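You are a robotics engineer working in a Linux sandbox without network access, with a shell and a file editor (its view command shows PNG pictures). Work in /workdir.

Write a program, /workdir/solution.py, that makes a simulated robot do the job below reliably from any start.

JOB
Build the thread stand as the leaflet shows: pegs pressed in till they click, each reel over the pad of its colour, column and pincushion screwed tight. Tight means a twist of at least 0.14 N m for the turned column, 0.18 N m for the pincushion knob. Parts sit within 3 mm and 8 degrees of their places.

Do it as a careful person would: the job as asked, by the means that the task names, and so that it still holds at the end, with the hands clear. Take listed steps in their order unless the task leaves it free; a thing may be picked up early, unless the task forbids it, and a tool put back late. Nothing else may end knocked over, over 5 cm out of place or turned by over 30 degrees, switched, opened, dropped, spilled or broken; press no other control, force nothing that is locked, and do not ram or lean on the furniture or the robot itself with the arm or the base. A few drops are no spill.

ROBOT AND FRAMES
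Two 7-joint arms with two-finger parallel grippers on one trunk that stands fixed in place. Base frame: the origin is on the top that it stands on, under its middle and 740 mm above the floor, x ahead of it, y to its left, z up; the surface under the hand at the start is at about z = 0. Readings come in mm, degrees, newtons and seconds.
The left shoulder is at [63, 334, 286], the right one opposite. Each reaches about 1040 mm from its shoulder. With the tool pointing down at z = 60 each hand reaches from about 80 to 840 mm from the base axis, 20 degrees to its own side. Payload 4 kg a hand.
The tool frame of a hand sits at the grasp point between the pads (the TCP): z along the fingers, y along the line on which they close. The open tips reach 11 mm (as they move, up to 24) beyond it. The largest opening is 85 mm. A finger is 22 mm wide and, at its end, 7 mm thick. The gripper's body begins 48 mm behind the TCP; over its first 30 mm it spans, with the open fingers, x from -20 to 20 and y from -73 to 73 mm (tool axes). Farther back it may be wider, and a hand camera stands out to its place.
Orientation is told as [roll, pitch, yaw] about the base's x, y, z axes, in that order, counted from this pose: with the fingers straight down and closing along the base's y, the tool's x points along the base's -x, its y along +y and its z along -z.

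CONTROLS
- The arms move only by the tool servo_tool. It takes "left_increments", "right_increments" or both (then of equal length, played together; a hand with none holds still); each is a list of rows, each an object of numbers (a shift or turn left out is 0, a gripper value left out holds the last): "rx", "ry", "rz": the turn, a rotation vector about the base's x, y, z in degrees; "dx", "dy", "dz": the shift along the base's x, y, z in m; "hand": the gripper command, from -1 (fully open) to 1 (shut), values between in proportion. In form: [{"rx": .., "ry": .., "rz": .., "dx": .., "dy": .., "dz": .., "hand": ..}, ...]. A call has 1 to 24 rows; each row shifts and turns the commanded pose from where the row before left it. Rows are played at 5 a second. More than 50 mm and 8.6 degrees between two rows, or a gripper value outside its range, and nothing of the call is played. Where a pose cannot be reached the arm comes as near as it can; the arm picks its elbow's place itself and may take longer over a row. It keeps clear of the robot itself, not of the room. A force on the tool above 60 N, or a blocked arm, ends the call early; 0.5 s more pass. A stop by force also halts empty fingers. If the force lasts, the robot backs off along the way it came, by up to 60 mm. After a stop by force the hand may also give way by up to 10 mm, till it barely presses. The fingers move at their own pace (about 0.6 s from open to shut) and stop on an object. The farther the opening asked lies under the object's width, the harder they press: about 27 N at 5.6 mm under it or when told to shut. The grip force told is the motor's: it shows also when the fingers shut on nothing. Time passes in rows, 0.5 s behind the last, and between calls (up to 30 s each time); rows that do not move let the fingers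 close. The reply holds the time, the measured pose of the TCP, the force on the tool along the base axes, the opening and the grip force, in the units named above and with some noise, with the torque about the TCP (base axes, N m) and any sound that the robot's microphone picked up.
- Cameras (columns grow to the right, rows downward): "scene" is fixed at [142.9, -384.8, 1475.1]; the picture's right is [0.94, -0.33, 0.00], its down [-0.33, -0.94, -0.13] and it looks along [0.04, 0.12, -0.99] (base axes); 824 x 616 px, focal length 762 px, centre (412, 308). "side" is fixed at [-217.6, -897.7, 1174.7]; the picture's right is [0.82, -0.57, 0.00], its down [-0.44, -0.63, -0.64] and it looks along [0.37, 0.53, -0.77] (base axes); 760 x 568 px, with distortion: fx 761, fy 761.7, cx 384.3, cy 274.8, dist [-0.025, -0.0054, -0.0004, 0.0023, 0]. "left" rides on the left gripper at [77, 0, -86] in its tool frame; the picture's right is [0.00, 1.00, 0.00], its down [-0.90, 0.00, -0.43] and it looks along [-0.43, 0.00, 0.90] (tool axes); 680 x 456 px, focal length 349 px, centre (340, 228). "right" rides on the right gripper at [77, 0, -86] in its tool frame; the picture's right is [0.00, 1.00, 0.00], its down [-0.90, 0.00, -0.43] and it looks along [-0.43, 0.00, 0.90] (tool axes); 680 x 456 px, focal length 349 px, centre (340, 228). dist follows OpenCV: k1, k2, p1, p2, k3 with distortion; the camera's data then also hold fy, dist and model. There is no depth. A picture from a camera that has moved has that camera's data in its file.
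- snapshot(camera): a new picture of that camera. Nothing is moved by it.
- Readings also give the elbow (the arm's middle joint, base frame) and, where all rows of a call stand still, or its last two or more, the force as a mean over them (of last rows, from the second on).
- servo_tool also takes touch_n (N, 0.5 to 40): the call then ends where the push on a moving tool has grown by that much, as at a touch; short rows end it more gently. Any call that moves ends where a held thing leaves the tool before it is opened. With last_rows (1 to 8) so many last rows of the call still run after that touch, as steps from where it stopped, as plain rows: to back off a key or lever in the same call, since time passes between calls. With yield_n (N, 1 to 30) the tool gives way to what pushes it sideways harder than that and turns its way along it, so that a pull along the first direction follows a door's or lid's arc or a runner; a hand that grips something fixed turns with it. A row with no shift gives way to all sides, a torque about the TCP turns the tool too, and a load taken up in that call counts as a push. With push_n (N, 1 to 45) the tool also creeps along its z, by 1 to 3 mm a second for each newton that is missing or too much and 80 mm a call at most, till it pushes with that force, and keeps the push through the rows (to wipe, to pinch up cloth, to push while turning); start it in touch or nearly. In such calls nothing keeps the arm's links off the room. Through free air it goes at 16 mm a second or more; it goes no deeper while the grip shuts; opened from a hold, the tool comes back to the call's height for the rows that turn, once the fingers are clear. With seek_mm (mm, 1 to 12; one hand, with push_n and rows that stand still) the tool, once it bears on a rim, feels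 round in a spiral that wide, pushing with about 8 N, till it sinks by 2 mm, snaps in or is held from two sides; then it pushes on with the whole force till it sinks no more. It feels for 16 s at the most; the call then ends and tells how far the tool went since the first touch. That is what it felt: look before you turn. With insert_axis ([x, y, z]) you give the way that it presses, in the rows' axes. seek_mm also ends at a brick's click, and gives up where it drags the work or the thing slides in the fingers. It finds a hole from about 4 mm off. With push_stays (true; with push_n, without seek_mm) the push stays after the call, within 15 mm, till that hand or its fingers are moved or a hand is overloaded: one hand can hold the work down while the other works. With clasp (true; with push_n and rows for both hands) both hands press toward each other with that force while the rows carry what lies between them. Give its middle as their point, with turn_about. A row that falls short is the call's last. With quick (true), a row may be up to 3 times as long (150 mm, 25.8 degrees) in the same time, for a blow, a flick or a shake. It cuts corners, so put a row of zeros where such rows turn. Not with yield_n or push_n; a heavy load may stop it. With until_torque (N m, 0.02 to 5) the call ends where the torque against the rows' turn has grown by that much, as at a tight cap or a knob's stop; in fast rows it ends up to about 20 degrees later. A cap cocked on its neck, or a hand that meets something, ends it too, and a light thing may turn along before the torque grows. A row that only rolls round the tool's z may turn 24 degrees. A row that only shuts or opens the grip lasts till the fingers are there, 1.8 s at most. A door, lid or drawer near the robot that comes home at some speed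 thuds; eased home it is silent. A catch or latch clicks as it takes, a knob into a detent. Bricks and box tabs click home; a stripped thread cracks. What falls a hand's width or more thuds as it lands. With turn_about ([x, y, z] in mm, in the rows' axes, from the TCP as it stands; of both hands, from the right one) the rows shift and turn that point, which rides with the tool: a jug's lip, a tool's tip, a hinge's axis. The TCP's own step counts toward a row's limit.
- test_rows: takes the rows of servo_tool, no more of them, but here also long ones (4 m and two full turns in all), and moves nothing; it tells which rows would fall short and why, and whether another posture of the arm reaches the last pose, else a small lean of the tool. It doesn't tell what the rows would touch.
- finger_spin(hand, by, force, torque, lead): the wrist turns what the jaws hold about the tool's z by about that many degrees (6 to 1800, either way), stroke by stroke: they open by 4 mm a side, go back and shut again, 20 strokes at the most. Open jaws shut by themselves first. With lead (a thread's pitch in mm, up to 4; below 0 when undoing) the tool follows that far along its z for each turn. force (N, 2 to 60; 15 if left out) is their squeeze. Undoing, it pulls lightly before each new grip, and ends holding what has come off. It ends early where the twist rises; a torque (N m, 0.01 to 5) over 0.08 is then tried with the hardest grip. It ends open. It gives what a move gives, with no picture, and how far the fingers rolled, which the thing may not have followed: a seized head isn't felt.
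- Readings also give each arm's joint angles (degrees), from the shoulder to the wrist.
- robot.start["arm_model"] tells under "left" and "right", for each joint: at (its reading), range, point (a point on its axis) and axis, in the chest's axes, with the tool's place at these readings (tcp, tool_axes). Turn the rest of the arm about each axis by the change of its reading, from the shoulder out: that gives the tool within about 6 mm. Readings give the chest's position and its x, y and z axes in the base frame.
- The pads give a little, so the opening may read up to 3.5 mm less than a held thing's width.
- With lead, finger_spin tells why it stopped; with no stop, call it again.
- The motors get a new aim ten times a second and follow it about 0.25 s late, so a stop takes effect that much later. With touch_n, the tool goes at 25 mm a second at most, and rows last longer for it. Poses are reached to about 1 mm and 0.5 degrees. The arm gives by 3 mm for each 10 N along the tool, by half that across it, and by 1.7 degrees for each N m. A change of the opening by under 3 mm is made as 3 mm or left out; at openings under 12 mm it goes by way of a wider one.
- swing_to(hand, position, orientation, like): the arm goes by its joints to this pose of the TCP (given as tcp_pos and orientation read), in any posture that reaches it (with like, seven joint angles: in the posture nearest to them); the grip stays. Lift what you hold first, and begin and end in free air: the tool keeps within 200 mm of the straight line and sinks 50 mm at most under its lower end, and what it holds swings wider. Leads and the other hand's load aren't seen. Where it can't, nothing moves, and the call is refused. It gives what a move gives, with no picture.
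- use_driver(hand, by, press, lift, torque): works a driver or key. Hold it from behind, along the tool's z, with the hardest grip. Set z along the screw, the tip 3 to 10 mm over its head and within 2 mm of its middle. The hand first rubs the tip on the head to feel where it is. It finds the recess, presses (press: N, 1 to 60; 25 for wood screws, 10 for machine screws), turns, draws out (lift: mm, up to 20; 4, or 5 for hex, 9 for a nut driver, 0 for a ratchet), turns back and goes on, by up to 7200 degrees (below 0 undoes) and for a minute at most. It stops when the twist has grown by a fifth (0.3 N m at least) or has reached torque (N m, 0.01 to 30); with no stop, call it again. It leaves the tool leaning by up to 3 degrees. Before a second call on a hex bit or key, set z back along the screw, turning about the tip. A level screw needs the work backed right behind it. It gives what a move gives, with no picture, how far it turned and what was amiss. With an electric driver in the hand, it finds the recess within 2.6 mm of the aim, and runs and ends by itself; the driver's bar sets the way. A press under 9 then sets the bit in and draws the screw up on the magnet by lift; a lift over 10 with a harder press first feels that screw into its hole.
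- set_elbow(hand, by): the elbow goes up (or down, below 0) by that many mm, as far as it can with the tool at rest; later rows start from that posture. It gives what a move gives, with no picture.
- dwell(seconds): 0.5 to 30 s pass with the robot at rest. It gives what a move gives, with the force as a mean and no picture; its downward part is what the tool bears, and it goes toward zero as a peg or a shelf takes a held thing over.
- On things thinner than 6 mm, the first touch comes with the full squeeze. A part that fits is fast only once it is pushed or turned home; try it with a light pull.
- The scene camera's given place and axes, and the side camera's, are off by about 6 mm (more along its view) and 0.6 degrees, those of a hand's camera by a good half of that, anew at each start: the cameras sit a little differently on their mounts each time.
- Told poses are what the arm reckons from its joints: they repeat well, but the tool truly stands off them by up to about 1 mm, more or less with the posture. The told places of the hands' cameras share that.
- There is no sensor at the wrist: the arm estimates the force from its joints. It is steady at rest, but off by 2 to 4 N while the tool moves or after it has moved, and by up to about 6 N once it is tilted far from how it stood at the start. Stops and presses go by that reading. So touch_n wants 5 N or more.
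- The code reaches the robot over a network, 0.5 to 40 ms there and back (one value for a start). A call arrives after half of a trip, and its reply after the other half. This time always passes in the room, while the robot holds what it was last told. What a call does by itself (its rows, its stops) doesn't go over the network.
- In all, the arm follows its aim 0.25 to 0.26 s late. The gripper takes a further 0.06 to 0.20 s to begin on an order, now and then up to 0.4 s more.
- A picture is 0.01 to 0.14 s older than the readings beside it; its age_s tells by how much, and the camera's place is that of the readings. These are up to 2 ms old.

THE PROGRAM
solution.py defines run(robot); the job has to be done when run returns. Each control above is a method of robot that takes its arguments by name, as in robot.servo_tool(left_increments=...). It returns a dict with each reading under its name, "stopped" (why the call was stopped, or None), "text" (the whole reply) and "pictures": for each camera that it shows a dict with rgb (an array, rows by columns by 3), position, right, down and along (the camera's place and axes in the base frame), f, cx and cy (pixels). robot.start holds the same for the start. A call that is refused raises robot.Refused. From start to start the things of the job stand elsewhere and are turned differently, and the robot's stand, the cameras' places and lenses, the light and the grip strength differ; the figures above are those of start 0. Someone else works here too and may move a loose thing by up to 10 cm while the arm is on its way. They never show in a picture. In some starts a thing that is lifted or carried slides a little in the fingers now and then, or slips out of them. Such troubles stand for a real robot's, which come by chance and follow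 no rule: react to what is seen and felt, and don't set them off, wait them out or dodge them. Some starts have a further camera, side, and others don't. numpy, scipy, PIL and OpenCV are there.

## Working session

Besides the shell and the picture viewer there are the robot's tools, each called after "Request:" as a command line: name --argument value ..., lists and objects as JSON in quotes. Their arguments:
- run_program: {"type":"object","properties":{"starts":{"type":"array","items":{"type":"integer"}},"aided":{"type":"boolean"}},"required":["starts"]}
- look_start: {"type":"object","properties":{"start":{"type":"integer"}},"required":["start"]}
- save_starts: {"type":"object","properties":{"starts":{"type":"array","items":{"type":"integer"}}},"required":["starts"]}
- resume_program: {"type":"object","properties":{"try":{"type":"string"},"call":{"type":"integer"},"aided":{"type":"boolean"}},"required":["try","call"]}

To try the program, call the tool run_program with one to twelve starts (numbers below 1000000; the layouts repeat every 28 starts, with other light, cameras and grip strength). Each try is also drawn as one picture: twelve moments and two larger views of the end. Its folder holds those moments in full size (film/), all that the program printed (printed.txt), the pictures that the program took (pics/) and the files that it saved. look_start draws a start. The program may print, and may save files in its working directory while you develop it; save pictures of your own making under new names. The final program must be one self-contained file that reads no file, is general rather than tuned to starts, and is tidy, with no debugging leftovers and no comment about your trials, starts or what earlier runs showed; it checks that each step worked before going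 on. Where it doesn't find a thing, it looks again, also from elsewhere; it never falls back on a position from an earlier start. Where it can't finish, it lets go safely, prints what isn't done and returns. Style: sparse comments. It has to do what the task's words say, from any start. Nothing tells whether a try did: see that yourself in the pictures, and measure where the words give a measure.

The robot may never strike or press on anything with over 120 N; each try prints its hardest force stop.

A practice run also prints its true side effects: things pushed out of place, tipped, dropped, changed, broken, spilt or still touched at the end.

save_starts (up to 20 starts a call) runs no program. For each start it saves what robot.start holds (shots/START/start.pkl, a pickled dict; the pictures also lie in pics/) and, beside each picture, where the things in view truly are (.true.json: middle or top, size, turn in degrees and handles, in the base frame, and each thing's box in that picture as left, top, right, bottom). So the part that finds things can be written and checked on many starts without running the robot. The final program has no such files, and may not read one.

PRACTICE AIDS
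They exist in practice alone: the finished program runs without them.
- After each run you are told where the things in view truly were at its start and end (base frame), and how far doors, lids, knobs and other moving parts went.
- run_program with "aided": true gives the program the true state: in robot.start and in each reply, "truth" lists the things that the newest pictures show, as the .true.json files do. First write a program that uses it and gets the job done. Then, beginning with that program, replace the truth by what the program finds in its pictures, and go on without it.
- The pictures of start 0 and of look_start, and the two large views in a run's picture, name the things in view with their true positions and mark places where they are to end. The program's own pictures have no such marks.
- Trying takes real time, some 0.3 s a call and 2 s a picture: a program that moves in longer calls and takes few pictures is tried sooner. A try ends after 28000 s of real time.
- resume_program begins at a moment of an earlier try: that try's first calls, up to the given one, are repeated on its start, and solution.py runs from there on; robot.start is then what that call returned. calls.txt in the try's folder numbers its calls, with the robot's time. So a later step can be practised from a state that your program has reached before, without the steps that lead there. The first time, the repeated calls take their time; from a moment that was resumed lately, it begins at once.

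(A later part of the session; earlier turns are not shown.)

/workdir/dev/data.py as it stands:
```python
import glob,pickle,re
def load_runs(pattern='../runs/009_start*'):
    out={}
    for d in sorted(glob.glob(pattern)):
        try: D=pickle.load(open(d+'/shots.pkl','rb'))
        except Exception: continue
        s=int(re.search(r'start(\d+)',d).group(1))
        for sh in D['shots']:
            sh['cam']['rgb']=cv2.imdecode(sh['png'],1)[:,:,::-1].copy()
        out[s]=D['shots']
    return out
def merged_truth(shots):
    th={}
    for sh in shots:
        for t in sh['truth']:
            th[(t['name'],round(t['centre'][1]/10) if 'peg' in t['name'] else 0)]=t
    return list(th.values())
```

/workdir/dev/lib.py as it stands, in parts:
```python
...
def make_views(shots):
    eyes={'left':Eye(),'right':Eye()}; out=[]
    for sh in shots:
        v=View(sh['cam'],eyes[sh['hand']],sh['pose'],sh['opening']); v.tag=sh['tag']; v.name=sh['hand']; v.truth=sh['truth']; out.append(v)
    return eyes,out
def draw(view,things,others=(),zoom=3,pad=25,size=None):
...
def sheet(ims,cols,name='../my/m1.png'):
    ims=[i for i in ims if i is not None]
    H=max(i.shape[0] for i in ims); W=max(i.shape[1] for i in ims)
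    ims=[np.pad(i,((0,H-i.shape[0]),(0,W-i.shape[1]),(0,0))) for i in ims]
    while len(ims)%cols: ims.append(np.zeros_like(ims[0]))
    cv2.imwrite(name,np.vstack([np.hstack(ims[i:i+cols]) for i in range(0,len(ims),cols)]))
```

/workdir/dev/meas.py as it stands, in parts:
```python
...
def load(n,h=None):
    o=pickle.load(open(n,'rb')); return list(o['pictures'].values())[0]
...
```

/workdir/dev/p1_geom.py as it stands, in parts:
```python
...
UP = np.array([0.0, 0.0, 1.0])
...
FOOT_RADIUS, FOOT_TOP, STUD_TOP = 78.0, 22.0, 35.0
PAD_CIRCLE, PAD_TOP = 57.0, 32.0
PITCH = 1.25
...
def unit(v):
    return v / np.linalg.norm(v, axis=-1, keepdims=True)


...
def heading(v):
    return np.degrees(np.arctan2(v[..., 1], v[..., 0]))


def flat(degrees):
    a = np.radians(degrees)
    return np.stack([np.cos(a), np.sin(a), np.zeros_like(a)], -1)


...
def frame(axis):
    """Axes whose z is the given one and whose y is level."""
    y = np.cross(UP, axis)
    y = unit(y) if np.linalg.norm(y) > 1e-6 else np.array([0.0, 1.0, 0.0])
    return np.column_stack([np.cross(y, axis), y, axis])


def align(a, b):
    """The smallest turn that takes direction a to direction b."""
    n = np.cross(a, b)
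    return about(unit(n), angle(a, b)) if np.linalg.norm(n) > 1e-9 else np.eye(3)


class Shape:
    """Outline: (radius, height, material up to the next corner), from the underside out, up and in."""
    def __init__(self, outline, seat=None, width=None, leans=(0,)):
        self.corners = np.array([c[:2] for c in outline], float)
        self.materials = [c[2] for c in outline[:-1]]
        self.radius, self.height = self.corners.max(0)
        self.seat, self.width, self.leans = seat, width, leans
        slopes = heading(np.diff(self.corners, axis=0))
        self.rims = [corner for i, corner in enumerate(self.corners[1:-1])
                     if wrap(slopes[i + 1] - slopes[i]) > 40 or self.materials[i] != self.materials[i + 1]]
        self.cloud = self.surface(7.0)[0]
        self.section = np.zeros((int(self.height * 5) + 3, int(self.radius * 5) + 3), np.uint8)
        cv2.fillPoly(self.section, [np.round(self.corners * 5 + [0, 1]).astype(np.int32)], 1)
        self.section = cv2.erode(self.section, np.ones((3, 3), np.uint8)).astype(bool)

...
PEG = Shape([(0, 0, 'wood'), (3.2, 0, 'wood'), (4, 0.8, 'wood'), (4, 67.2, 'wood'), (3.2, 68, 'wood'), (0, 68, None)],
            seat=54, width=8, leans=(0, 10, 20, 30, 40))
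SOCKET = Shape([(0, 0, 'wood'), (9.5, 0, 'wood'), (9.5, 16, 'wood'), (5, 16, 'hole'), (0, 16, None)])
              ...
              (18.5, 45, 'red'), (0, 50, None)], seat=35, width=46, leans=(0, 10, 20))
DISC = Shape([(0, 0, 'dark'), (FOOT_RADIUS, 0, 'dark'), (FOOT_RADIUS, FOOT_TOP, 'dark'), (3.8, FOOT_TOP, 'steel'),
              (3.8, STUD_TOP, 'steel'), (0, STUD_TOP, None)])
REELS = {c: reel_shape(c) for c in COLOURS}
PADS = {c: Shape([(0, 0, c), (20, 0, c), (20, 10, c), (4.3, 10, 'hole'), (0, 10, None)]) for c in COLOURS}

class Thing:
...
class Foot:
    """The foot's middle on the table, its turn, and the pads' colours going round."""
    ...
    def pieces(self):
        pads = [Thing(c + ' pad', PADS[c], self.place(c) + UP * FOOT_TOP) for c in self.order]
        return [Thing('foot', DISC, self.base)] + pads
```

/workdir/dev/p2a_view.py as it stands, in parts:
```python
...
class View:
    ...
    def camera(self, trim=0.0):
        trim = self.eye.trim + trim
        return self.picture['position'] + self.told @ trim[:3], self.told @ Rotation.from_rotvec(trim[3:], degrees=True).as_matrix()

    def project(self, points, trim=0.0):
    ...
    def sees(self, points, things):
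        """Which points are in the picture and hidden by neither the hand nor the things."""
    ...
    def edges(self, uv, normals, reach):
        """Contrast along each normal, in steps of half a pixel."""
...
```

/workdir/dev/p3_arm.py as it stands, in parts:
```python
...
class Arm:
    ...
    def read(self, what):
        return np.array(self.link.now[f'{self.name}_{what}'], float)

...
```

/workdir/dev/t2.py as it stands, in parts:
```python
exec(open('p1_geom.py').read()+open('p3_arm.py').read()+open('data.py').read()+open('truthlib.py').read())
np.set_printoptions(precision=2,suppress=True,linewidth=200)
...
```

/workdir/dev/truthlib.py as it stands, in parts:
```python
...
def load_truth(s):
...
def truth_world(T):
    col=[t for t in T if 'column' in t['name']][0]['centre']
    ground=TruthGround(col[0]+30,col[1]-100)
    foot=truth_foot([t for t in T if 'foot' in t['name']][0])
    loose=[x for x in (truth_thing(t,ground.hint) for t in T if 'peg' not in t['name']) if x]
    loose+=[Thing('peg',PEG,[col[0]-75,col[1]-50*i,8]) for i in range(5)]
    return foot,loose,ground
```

View /workdir/my/m1.png

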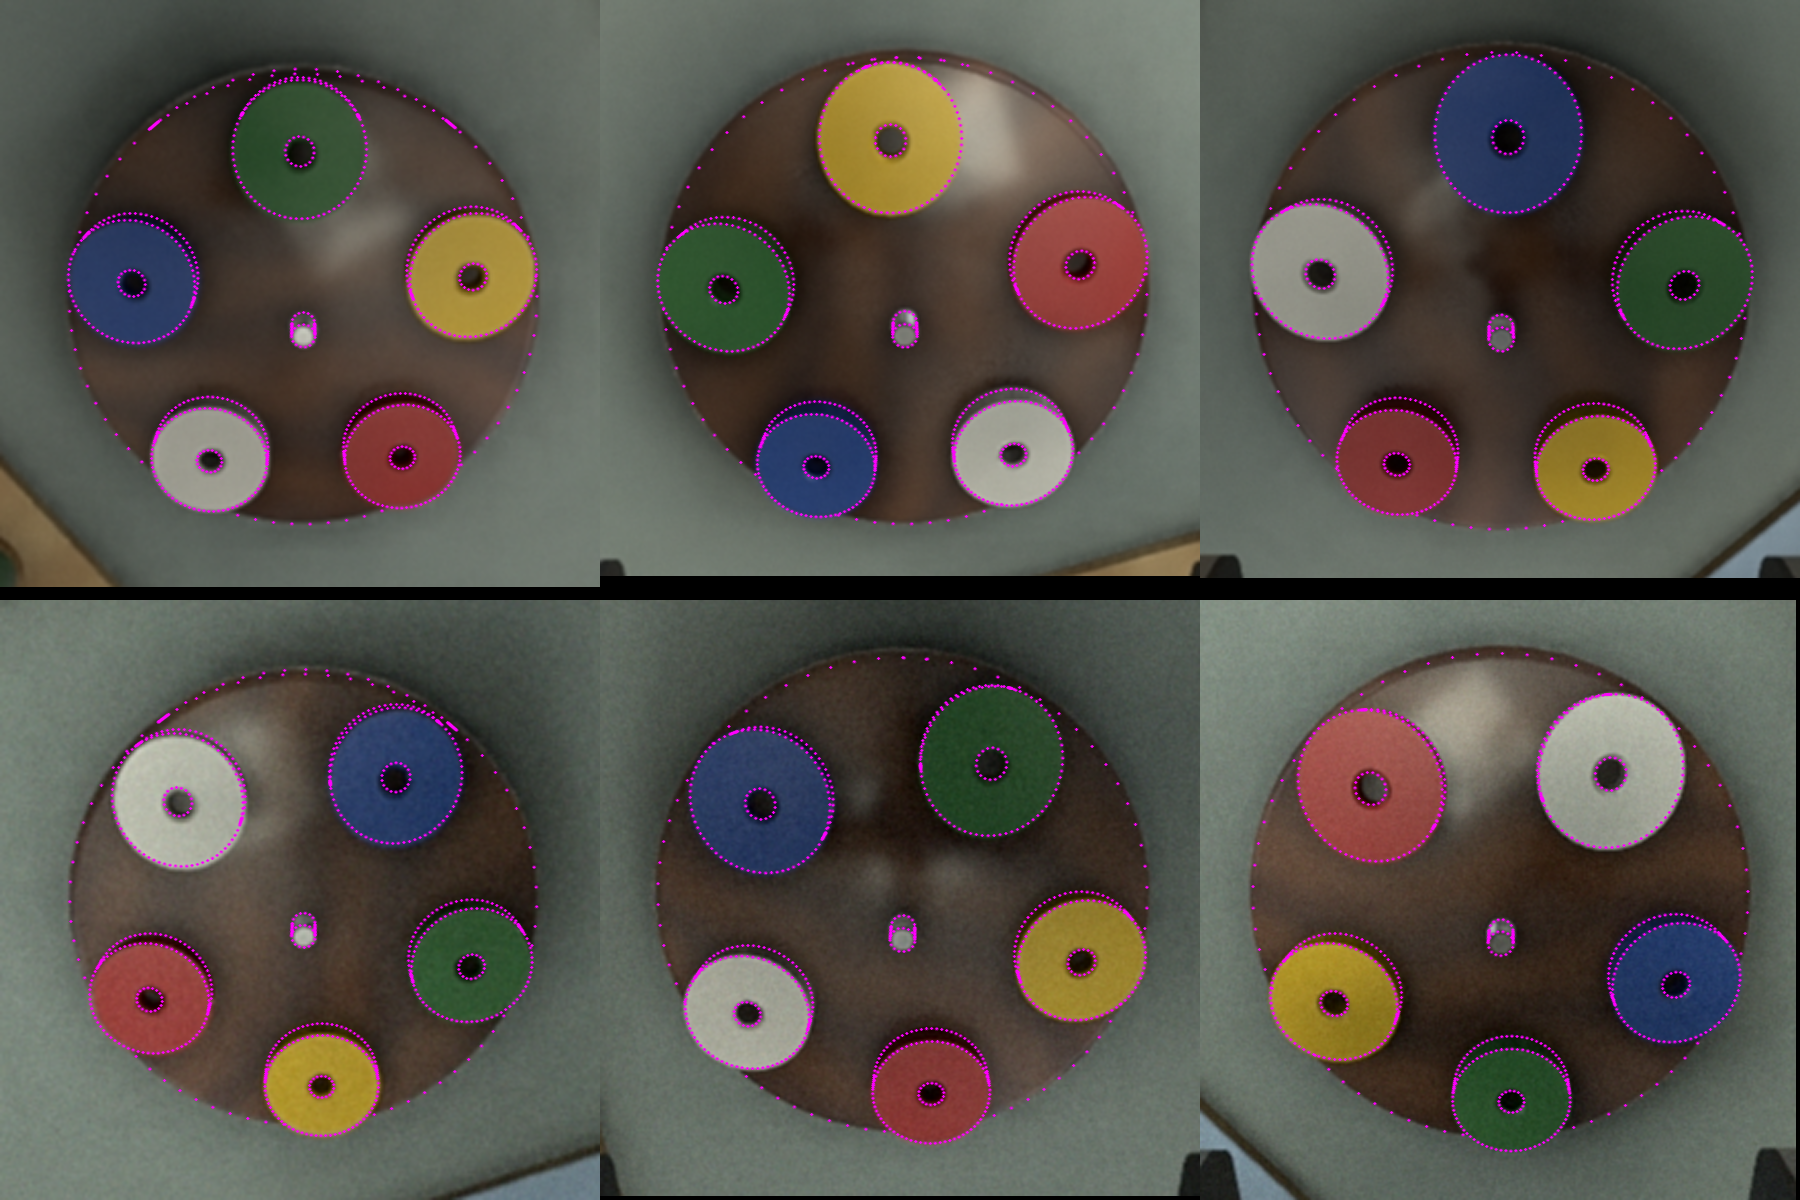

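```bash
cd /workdir/dev; cat > shapefit.py <<'E'
def contour_ref(thing, ref, place, step, refthing):
    axes, shape = align(refthing.axis, thing.axis) @ frame(refthing.axis), thing.shape
    eye = (place - refthing.base) @ frame(refthing.axis)
    P, T, I = [], [], []
    for i in ref.rimidx:
        r, z = shape.corners[i]
        n = int(np.clip(2 * np.pi * ref.corners[i][0] / step, 10, 72)); turns = (np.arange(n) + 0.5) * 360 / n
        P.append(flat(turns) * r + UP * z); T.append(flat(turns + 90))
    for i in range(len(ref.corners) - 1):
        a, b = ref.corners[i:i + 2]; dr, dz = b - a
        cosine = (a[0] + dr / dz * (eye[2] - a[1])) / max(np.hypot(*eye[:2]), 1e-6) if dz > 2 else 1
        if abs(cosine) < 0.97:
            n = int(np.ceil(dz / step)); a, b = shape.corners[i:i + 2]
            r, z = (a + (b - a) * ((np.arange(n) + 0.5) / n)[:, None]).T
            for out in flat(heading(eye) + np.degrees(np.arccos(cosine)) * np.array([1, -1])):
                P.append(out * r[:, None] + UP * z[:, None]); T.append(np.tile(unit(out * dr + UP * dz), (n, 1)))
    return thing.base + np.concatenate(P) @ axes.T, np.concatenate(T) @ axes.T
def bigfit(build, spread, views, slack=2., others=()):
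    """build(x) -> (function view->things, function view->trim)"""
    spread = np.array(spread, float); x = np.zeros(len(spread)); nud = np.eye(len(x)) * .05
    for width in slack * np.array([1, .7, .45, .3, 0, 0, 0]):
        var = [build(v) for v in [x, *(x + nud)]]; found = []
        for view in views:
            things, trim = var[0][0](view), var[0][1](view)
            if not things: continue
            for t in things: t.shape.rimidx = [i for i, c in enumerate(t.shape.corners) if any((c == q).all() for q in t.shape.rims)]
            place = view.camera(trim)[0]; scale = 349 / np.linalg.norm(things[0].middle - place)
            pts, tan = (np.concatenate(c) for c in zip(*[contour_ref(t, t.shape, place, 5 / scale, t) for t in things]))
            seen = view.sees(pts, [*things, *others])
            if seen.sum() < 8: continue
            uv = np.array([view.project(np.concatenate([contour_ref(n, o.shape, place, 5 / scale, o)[0] for n, o in zip(f(view), things)])[seen], g(view)) for f, g in var])
            normals = unit(view.project(pts[seen] + tan[seen] * 0.2, trim) - uv[0])[:, ::-1] * [1, -1]
            blur = max(width * scale, 1.0)
            steps, contrast = view.edges(uv[0], normals, np.ceil(2 * blur) + 1)
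            inner = contrast[:, 1:-1]; peaks = (inner >= contrast[:, :-2]) & (inner >= contrast[:, 2:])
            best = (peaks * np.sqrt(inner) * np.exp(-0.5 * (steps[1:-1] / blur) ** 2)).argmax(1) + 1
            before, at, after = (contrast[np.arange(len(best)), best + k] for k in (-1, 0, 1))
            miss = steps[best] + 0.25 * np.clip((after - before) / np.maximum(2 * at - before - after, 1e-6), -1, 1)
            found.append((((uv[1:] - uv[0]) * normals).sum(2).T / .05, miss, np.clip((at - .04) / .15, 0, 1) * peaks.any(1), np.full(len(miss), .6 * blur)))
        S, m, st, sc = (np.concatenate(c) for c in zip(*found)); ch = np.zeros(len(x))
        for _ in range(4):
            w = st / (sc ** 2 + (m - S @ ch) ** 2) / 3
            H = S.T @ (S * w[:, None]) + np.diag(spread ** -2); ch = np.linalg.solve(H, S.T @ (w * m) - x / spread ** 2)
        x = x + ch
    return x, np.sqrt(np.diag(np.linalg.inv(H)))
E
cat > t4.py <<'E'
exec(open('lib.py').read()+open('shapefit.py').read())
R=load_runs(); X=[]
for s,shots in R.items():
    eyes,views=make_views(shots); foot,loose,g=truth_world(merged_truth(shots))
    for h in eyes:
        vs=[v for v in views if v.name==h and v.tag[0]=='F']
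        x,sd,sup=fit(lambda x:Foot(foot.base+x[:3],foot.turn+x[3],foot.order).pieces(),[5,5,.1,3,3,3,8,.4,.4,.4],vs,slack=4,trimmed=True)
        eyes[h].trim+=x[-6:]; f2=Foot(foot.base+x[:3],foot.turn+x[3],foot.order)
        def build(x):
            pc,pr,hr,fr,ft,fb=x[9:]+[57,20,4.3,78,22,0]
            disc=Shape([(0,fb,'d'),(fr,fb,'d'),(fr,ft,'d'),(3.8,ft,'s'),(3.8,35,'s'),(0,35,None)])
            pad=Shape([(0,0,'c'),(pr,0,'c'),(pr,10,'c'),(hr,10,'h'),(0,10,None)]); b=f2.base+[x[0],x[1],0]
            th=[Thing('',disc,b)]+[Thing('',pad,b+pc*flat(f2.turn+x[2]+72.*i)+UP*22) for i in range(5)]
            return (lambda v:th),(lambda v:x[3:9])
        x,sd=bigfit(build,[3,3,2,3,3,8,.4,.4,.4,2,2,1,2,3,3],[v for v in views if v.name==h])
        print(s,h[0],f2.base[:2]+x[:2]-foot.base[:2],eyes[h].trim+x[3:9],x[9:]+[57,20,4.3,78,22,0]); X.append(np.r_[eyes[h].trim+x[3:9],x[9:]+[57,20,4.3,78,22,0]])
    if len(X)>=12: break
print(np.mean(X,0),np.std(X,0))
E
time python3 t4.py
```

```text
56 l [0.2  0.32] [ 3.6  -2.31  0.63  0.17 -0.08  0.13] [55.16 19.64  4.19 77.73 18.37  0.09]
56 r [-0.01 -0.08] [ 0.19 -2.15  1.1   0.15  0.12 -0.24] [55.1  19.61  4.2  77.58 18.73  0.04]
57 l [1.46 0.44] [-0.82 -2.49  3.5   0.06  0.08  0.  ] [55.2  19.73  4.   77.83 18.2   0.89]
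57 r [ 0.87 -0.76] [ 3.47  2.82 -1.55  0.24  0.11  0.03] [55.94 19.98  4.11 78.76 18.42  0.78]
58 l [0.53 0.14] [ -2.43   1.65 -10.83   0.24   0.24  -0.15] [54.96 19.64  4.   77.42 18.26  0.56]
58 r [ 0.54 -1.18] [-0.37 -0.34 -7.52  0.23  0.2  -0.11] [54.89 19.56  4.1  77.17 18.95  0.39]
59 l [ 0.5  -0.31] [-1.88 -1.34 -3.61  0.34  0.1  -0.22] [55.1  19.63  4.19 77.73 18.18  0.47]
59 r [-0.32 -1.02] [-0.48 -2.47  8.9  -0.01  0.21  0.29] [55.03 19.6   4.11 77.52 18.69 -4.11]
60 l [-0.44 -1.09] [ 3.6  -1.74 -7.74 -0.38 -0.2  -0.13] [55.   19.67  3.87 77.32 18.68  0.46]
60 r [-0.13  0.39] [ 3.72  0.67  2.81 -0.06  0.02  0.21] [55.08 19.6   4.05 77.48 18.8   0.21]
62 l [-1.21  0.2 ] [ 3.29 -2.55 -2.04  0.21 -0.25  0.04] [55.08 19.56  4.2  77.47 18.99  0.13]
62 r [-0.84  1.68] [-0.1  -1.96  7.82  0.44  0.09 -0.25] [55.02 19.61  4.08 77.5  18.57  0.16]
[ 0.98 -1.02 -0.71  0.14  0.05 -0.03 55.13 19.65  4.09 77.62 18.57  0.01] [2.26 1.74 5.84 0.2  0.15 0.17 0.26 0.11 0.1  0.39 0.27 1.27]
real	0m21.720s
user	0m21.506s
sys	0m0.416s
```

```bash
cd /workdir; python3 - <<'E'
import cv2,numpy as np
def crop(f,x0,y0,x1,y1,z): 
    im=cv2.imread(f'runs/003_start9/{f}.png')[y0:y1,x0:x1][::-1,::-1]; return cv2.resize(im,None,fx=z,fy=z,interpolation=cv2.INTER_CUBIC)
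ims=[crop(f,170,60,510,396,1.75) for f in ('foot_side','reel_side','dish_side','pegs_side','col_side','knob_side')]
cv2.imwrite('my/m1.png',np.vstack([np.hstack(ims[:3]),np.hstack(ims[3:])]))
E
```

```text
(no output)
```

View /workdir/my/m1.png

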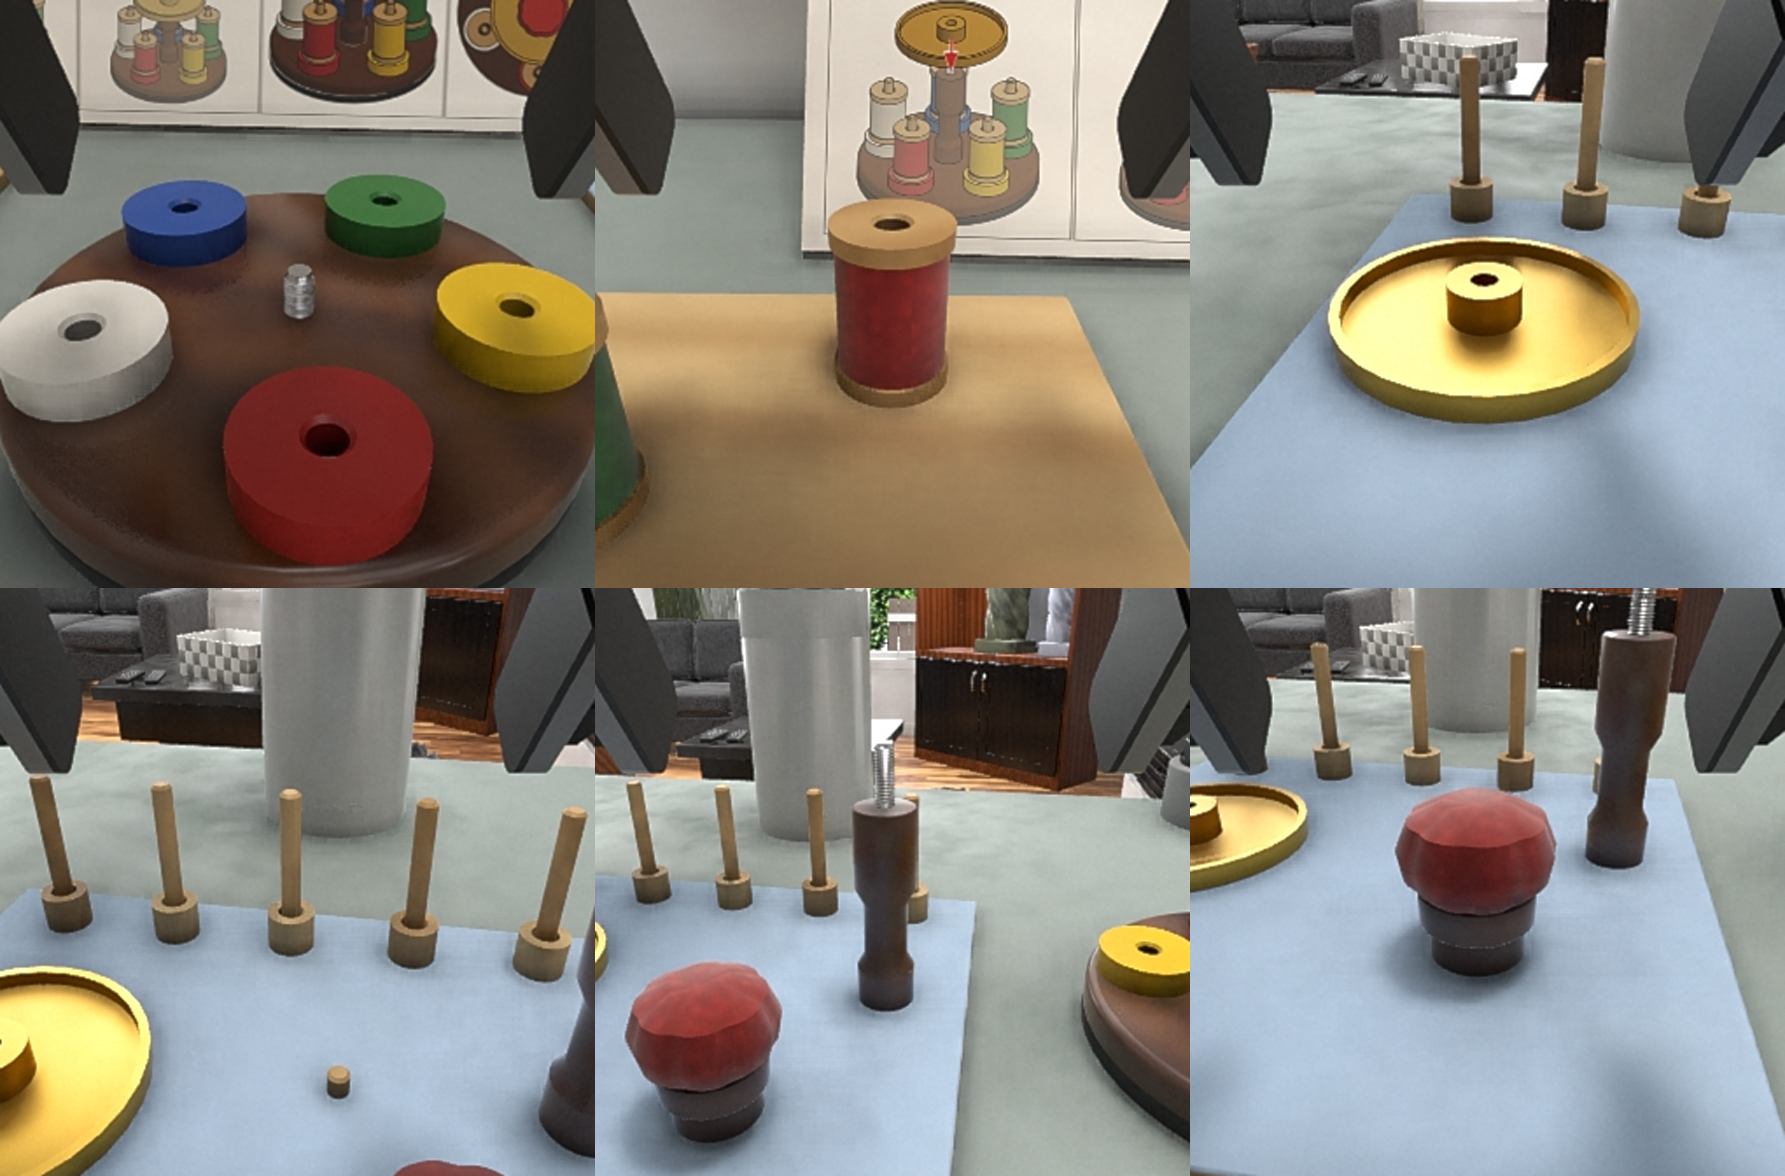

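```bash
cd /workdir/dev; python3 - <<'E'
s=open('p1_geom.py').read()
s=s.replace("PAD_CIRCLE, PAD_TOP = 57.0, 32.0","PAD_CIRCLE, PAD_TOP = 55.0, 32.0")
s=s.replace("""DISC = Shape([(0, 0, 'dark'), (FOOT_RADIUS, 0, 'dark'), (FOOT_RADIUS, FOOT_TOP, 'dark'), (3.8, FOOT_TOP, 'steel'),
              (3.8, STUD_TOP, 'steel'), (0, STUD_TOP, None)])""","""DISC = Shape([(0, 0, 'dark'), (77.6, 0, 'dark'), (77.6, 18.5, 'dark'), (71, FOOT_TOP, 'dark'), (3.8, FOOT_TOP, 'steel'),
              (3.8, STUD_TOP, 'steel'), (0, STUD_TOP, None)])""")
s=s.replace("Shape([(0, 0, c), (20, 0, c), (20, 10, c), (4.3, 10, 'hole'), (0, 10, None)])","Shape([(0, 0, c), (19.6, 0, c), (19.6, 10, c), (4.1, 10, 'hole'), (0, 10, None)])")
open('p1_geom.py','w').write(s)
E
cat >> data.py <<'E'
def old_view(f,eye,opening=85.):
    o=pickle.load(open(f'../runs/{f}.pkl','rb')); h,c=list(o['pictures'].items())[0]
    Rc=np.column_stack([c['right'],c['down'],c['along']]); Rt=Rc@np.column_stack([[0,1,0],[-.903,0,-.4297],[-.4297,0,.903]]).T
    v=View(c,eye,(c['position']-Rt@[77,0,-86.5],Rt),opening); v.tag=f.split('/')[1]; v.name=h; v.truth=o['truth']; return v
E
cat > t5.py <<'E'
exec(open('lib.py').read()+open('shapefit.py').read())
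eye=Eye()
V=[old_view('003_start9/'+f,eye) for f in 'foot_top foot_side reel_side reel_top dish_top dish_side pegs_side col_side knob_side'.split()]+[old_view('004_start9/a_pre',eye,40),old_view('004_start9/b_at',eye,40)]
W=[old_view('004_start9/d_over',eye,8),old_view('004_start9/c_held',eye,8)]
print([v.name for v in V])
foot,loose,g=truth_world(load_truth(9))
for k in range(2):
    x,sd,sup=fit(lambda x:Foot(foot.base+x[:3],foot.turn+x[3],foot.order).pieces(),[5,5,.1,3,3,3,8,.4,.4,.4],V+W,slack=4,trimmed=True)
    eye.trim+=x[-6:]; foot=Foot(foot.base+x[:3],foot.turn+x[3],foot.order); print(x,sd,sup)
ims=[]
def refine(things,mk,p0,sp,names,others=()):
    things=[t.at(t.base+np.r_[fit(lambda x:[t.at(t.base+[*x,0])],[2,2],V,others,slack=2)[0],0]) for t in things]
    print('   ',[t.base for t in things])
    n=len(things); out=[]
    def build(x):
        sh=mk(*(p0+x[2*n:])); th=[Thing('',sh,t.base+[*x[2*i:2*i+2],0]) for i,t in enumerate(things)]
        return (lambda v:th),(lambda v:0.)
    x,sd=bigfit(build,[1]*2*n+sp,V,slack=1.5,others=others)
    print(dict(zip(names.split(),(p0+x[2*n:]).round(1).tolist())),sd[2*n:])
    th=build(x)[0](0)
    for v in V:
        if v.tag in show: ims.append(draw(v,th[:1],others,size=440,pad=8))
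get=lambda n:[t for t in loose if n in t.name]
show=['reel_side','reel_top']
refine(get('red reel'),lambda R,r,a,b,h,H:Shape([(0,0,'hole'),(h,0,'wood'),(R,0,'wood'),(R,a,'wood'),(r,a,'c'),(r,b,'wood'),(R,b,'wood'),(R,H,'wood'),(h,H,'hole'),(0,H,None)]),np.array([16,15,5,41,5,46.]),[1]*6,'R r a b h H')
show=['col_side','knob_side']
refine(get('column'),lambda r1,z1,r2,z2,z3,r3,z4,z5,r4,H:Shape([(0,0,'d'),(r1,0,'d'),(r1,z1,'d'),(r2,z2,'d'),(r2,z3,'d'),(r3,z4,'d'),(r3,z5,'d'),(r4,z5,'s'),(r4,H,'s'),(0,H,None)]),np.array([12,17,8.5,22,44,12.3,52,85,3.8,109]),[1,3,1,3,3,1,3,2,1,1],'r1 z1 r2 z2 z3 r3 z4 z5 r4 H')
show=['dish_side','dish_top']
refine(get('dish'),lambda R,z1,r,z2,rh,H,h:Shape([(0,0,'h'),(h,0,'b'),(R,0,'b'),(R,z1,'b'),(r,z1,'b'),(r,z2,'b'),(rh,z2,'b'),(rh,H,'b'),(h,H,'h'),(0,H,None)]),np.array([48,9,45,3,11.5,16,4.5]),[1]*7,'R z1 r z2 rh H h')
show=['col_side','knob_side']
refine(get('knob'),lambda r1,z1,r2,z2,r3,z3,r4,z4,r5,z5:Shape([(0,0,'d'),(r1,0,'d'),(r1,z1,'d'),(r2,z1,'d'),(r2,z2,'r'),(r3,z3,'r'),(r4,z4,'r'),(r5,z5,'r'),(0,50,None)]),np.array([14,12,17,20,23,33,19,44,9,49.]),[2]*10,'r1 z1 r2 z2 r3 z3 r4 z4 r5 z5')
show=['pegs_side','b_at']
pegs=get('peg')
refine([Thing('',SOCKET,t.base) for t in pegs],lambda R,H,h:Shape([(0,0,'w'),(R,0,'w'),(R,H,'w'),(h,H,'h'),(0,H,None)]),np.array([9.5,16,5]),[1,2,1],'R H h',pegs)
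refine(pegs,lambda R,z,r,H:Shape([(0,0,'w'),(R,0,'w'),(R,z,'w'),(r,H,'w'),(0,H,None)]),np.array([4,67,3,68.]),[1,1,1,1],'R z r H',[Thing('',SOCKET,t.base) for t in pegs])
sheet(ims,4)
E
time python3 t5.py
```

```text
['left', 'left', 'left', 'left', 'right', 'right', 'right', 'right', 'right', 'left', 'left']
[ 1.34 -0.55  0.43 -1.49  1.47  2.51  7.32 -0.06 -0.43  0.66] [0.04 0.04 0.06 0.05 0.12 0.14 0.08 0.04 0.04 0.04] 0.6032984472630651
[-0.59  0.64  0.17  1.15 -0.95 -0.42 -0.25  0.03  0.52 -1.09] [0.04 0.03 0.05 0.03 0.11 0.11 0.07 0.03 0.03 0.02] 0.7193323213348125
    [array([417.23, 126.14,   8.  ])]
{'R': 15.9, 'r': 14.7, 'a': 5.3, 'b': 41.1, 'h': 5.0, 'H': 46.2} [0.08 0.08 0.16 0.13 1.   0.13]
    [array([ 300.69, -229.78,    8.  ])]
{'r1': 11.6, 'z1': 15.7, 'r2': 8.7, 'z2': 21.1, 'z3': 44.6, 'r3': 12.1, 'z4': 51.9, 'z5': 85.7, 'r4': 3.9, 'H': 109.1} [0.06 1.35 0.07 1.21 0.53 0.06 0.52 0.1  0.08 0.29]
    [array([ 314.29, -407.81,    8.  ])]
{'R': 47.1, 'z1': 9.9, 'r': 44.0, 'z2': 3.0, 'rh': 11.3, 'H': 17.1, 'h': 4.5} [0.09 0.09 0.07 1.   0.19 0.28 1.  ]
    [array([ 372.84, -273.55,    8.  ])]
{'r1': 14.4, 'z1': 11.5, 'r2': 17.3, 'z2': 20.2, 'r3': 23.1, 'z3': 32.5, 'r4': 19.8, 'z4': 44.8, 'r5': 9.2, 'z5': 49.5} [0.11 0.24 0.17 0.29 0.12 0.18 0.1  0.13 1.86 1.1 ]
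    [array([ 225.59, -229.75,    8.  ]), array([ 225.52, -279.94,    8.  ]), array([ 225.51, -329.65,    8.  ]), array([ 222.47, -382.24,    8.  ]), array([ 224.42, -429.64,    8.  ])]
{'R': 9.6, 'H': 16.2, 'h': 5.3} [0.04 0.1  0.07]
    [array([ 225.54, -230.08,    8.  ]), array([ 225.48, -279.5 ,    8.  ]), array([ 227.82, -329.65,    8.  ]), array([ 228.92, -379.28,    8.  ]), array([ 224.88, -429.38,    8.  ])]
{'R': 3.9, 'z': 67.0, 'r': 4.0, 'H': 67.6} [0.03 1.   0.08 0.12]
real	0m6.330s
user	0m6.396s
sys	0m0.120s
```

View /workdir/my/m1.png

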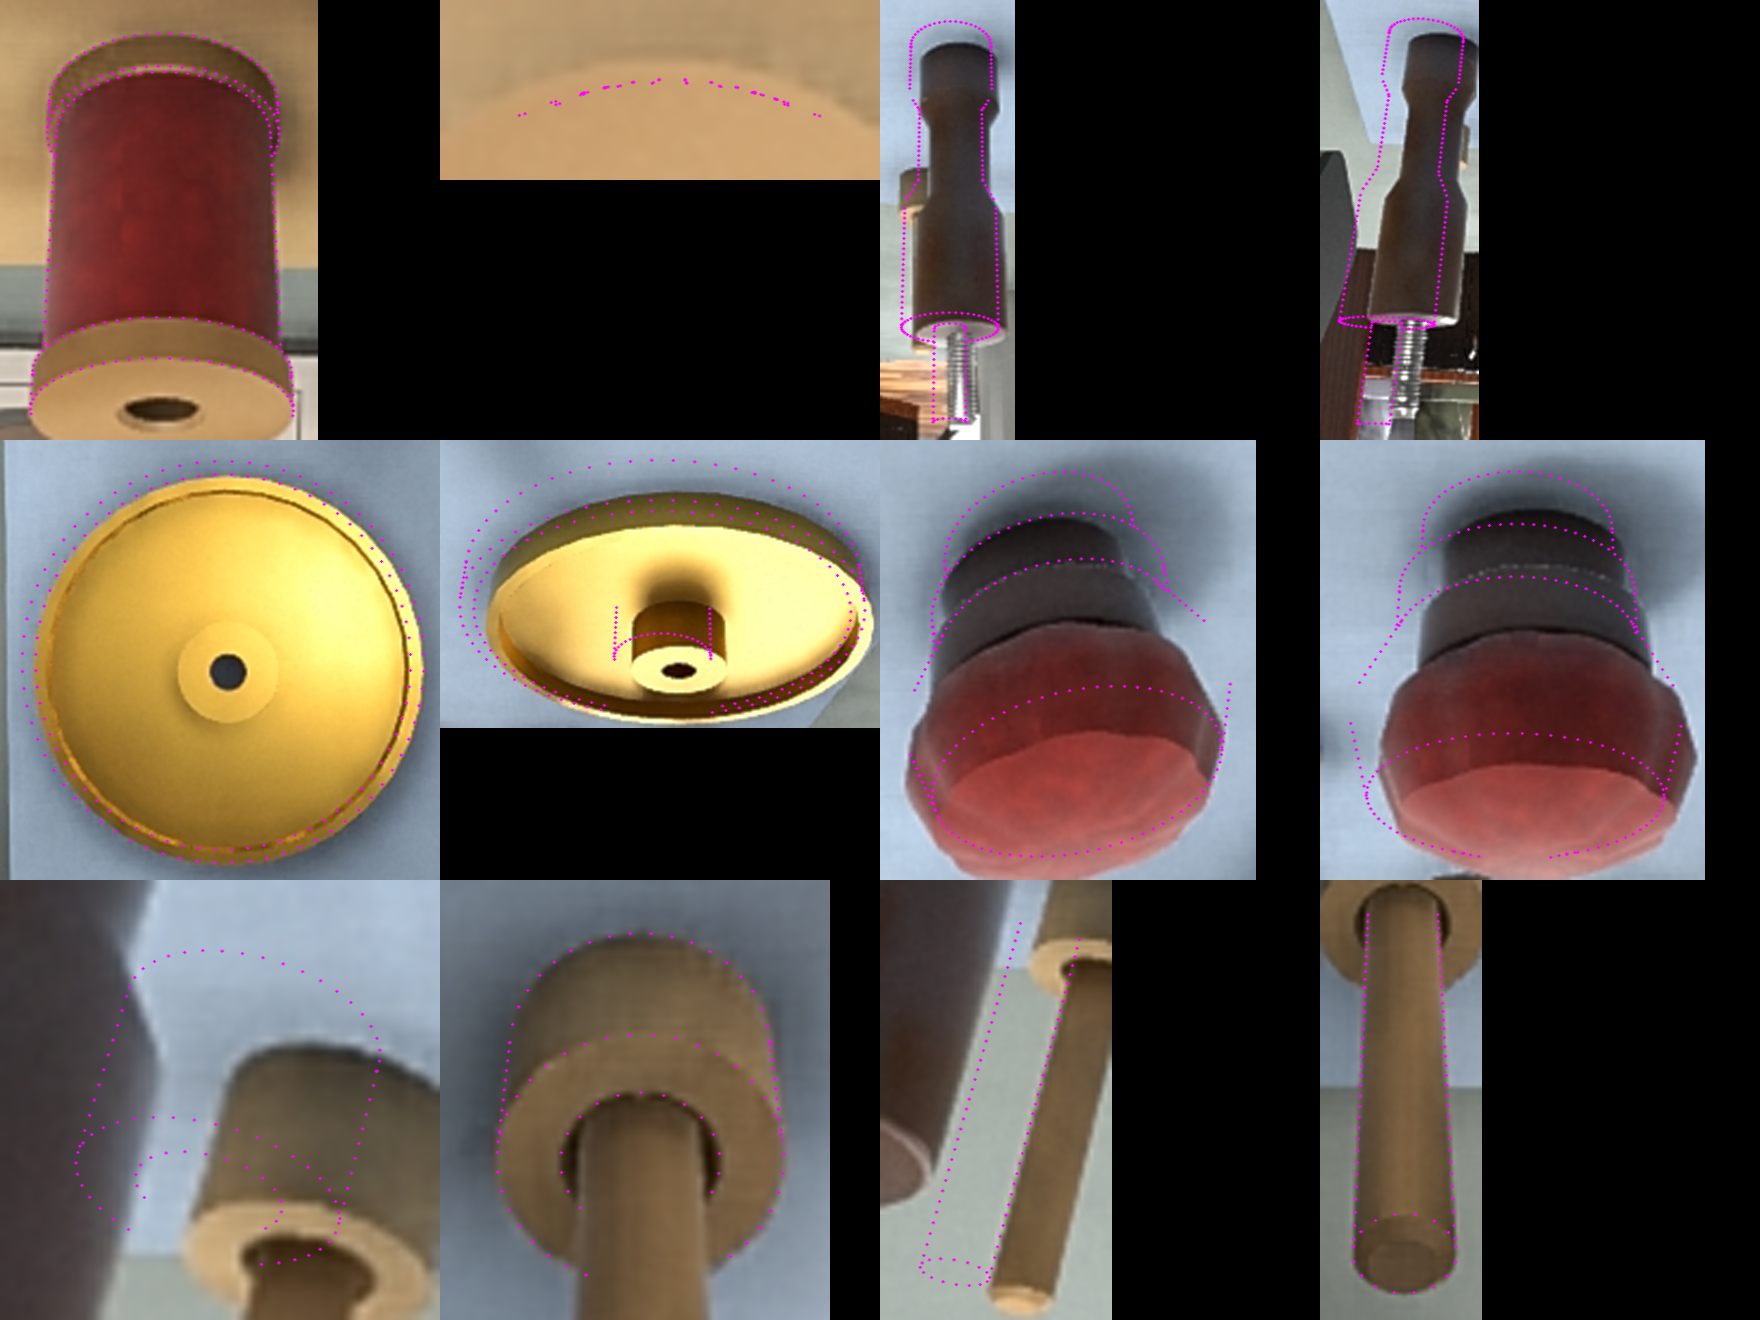

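```bash
cd /workdir/dev; sed -i 's/np.zeros((int(self.height \* 5) + 3, int(self.radius \* 5) + 3), np.uint8)/np.zeros((int(self.height * 5) + 5, int(self.radius * 5) + 5), np.uint8)/' p1_geom.py
python3 - <<'E'
s=open('t5.py').read()
s=s.replace("ims=[]\n","""ims=[]
er=Eye(); RV=[v for v in V if v.name=='right']
for v in RV: v.eye=er
er.trim[:]=[0,0,0,0,0,0]
allth=[t for t in loose if 'reel' not in t.name]+foot.pieces()+[Thing('',SOCKET,t.base) for t in loose if t.shape is PEG]
for sl in (6,4,2):
    x,sd,sup=fit(lambda x:allth,[3,3,8,.4,.4,.4],RV,slack=sl,trimmed=True); er.trim+=x; print('right',er.trim,sup)
LV=[v for v in V if v.name=='left']+W
for sl in (3,2):
    x,sd,sup=fit(lambda x:allth,[3,3,8,.4,.4,.4],LV,slack=sl,trimmed=True); eye.trim+=x; print('left',eye.trim,sup)
""").replace("foot.order).pieces(),[5,5,.1,3,3,3,8,.4,.4,.4],V+W,","foot.order).pieces(),[5,5,.01,3,3,3,8,.4,.4,.4],[v for v in V+W if v.name=='left'],")
open('t5.py','w').write(s)
E
time python3 t5.py
```

```text
['left', 'left', 'left', 'left', 'right', 'right', 'right', 'right', 'right', 'left', 'left']
[ 0.67  0.14  0.01 -0.32  0.44  1.7   7.58 -0.08  0.13 -0.44] [0.04 0.04 0.01 0.04 0.12 0.1  0.06 0.03 0.03 0.03] 0.833342274393383
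[-0.    0.    0.01 -0.    0.02  0.03 -0.01  0.01 -0.01 -0.  ] [0.04 0.04 0.01 0.04 0.12 0.1  0.06 0.03 0.03 0.03] 0.8366816594833723
right [-0.95 -1.56 -3.02 -0.02 -0.3   0.33] 0.7308280799385845
right [-0.99 -1.62 -2.99 -0.03 -0.29  0.32] 0.7260162375637895
right [-1.1  -1.78 -2.97 -0.07 -0.28  0.3 ] 0.7295038370133247
left [ 1.21  2.21  7.27  0.06 -0.03 -0.42] 0.7367640868077909
left [ 1.18  2.23  7.25  0.06 -0.01 -0.4 ] 0.7377162203817147
    [array([417.13, 126.44,   8.  ])]
{'R': 16.0, 'r': 14.7, 'a': 4.9, 'b': 40.8, 'h': 5.4, 'H': 46.0} [0.07 0.08 0.15 0.14 0.15 0.09]
    [array([ 300.09, -229.99,    8.  ])]
{'r1': 11.7, 'z1': 15.6, 'r2': 8.8, 'z2': 21.9, 'z3': 44.9, 'r3': 12.2, 'z4': 52.0, 'z5': 84.8, 'r4': 3.9, 'H': 109.0} [0.05 0.64 0.06 0.87 0.43 0.04 0.43 0.07 0.06 0.13]
    [array([ 314.6 , -408.32,    8.  ])]
{'R': 48.1, 'z1': 8.8, 'r': 44.9, 'z2': 3.0, 'rh': 12.1, 'H': 15.9, 'h': 4.1} [0.05 0.06 0.07 1.   0.09 0.1  0.14]
    [array([ 372.22, -273.9 ,    8.  ])]
{'r1': 14.7, 'z1': 12.1, 'r2': 17.6, 'z2': 21.9, 'r3': 23.3, 'z3': 32.8, 'r4': 19.8, 'z4': 44.9, 'r5': 9.5, 'z5': 49.9} [0.08 0.15 0.09 0.16 0.09 0.15 0.06 0.08 1.81 0.98]
    [array([ 225.19, -230.  ,    8.  ]), array([ 225.08, -280.  ,    8.  ]), array([ 225.02, -329.91,    8.  ]), array([ 224.46, -380.22,    8.  ]), array([ 224.28, -430.31,    8.  ])]
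{'R': 9.5, 'H': 15.8, 'h': 5.1} [0.03 0.07 0.07]
    [array([ 225.15, -230.04,    8.  ]), array([ 225.  , -279.97,    8.  ]), array([ 224.06, -330.26,    8.  ]), array([ 224.24, -380.29,    8.  ]), array([ 225.08, -429.93,    8.  ])]
{'R': 3.9, 'z': 67.0, 'r': 3.9, 'H': 67.4} [0.02 1.   0.05 0.09]
real	0m8.822s
user	0m8.943s
sys	0m0.120s
```

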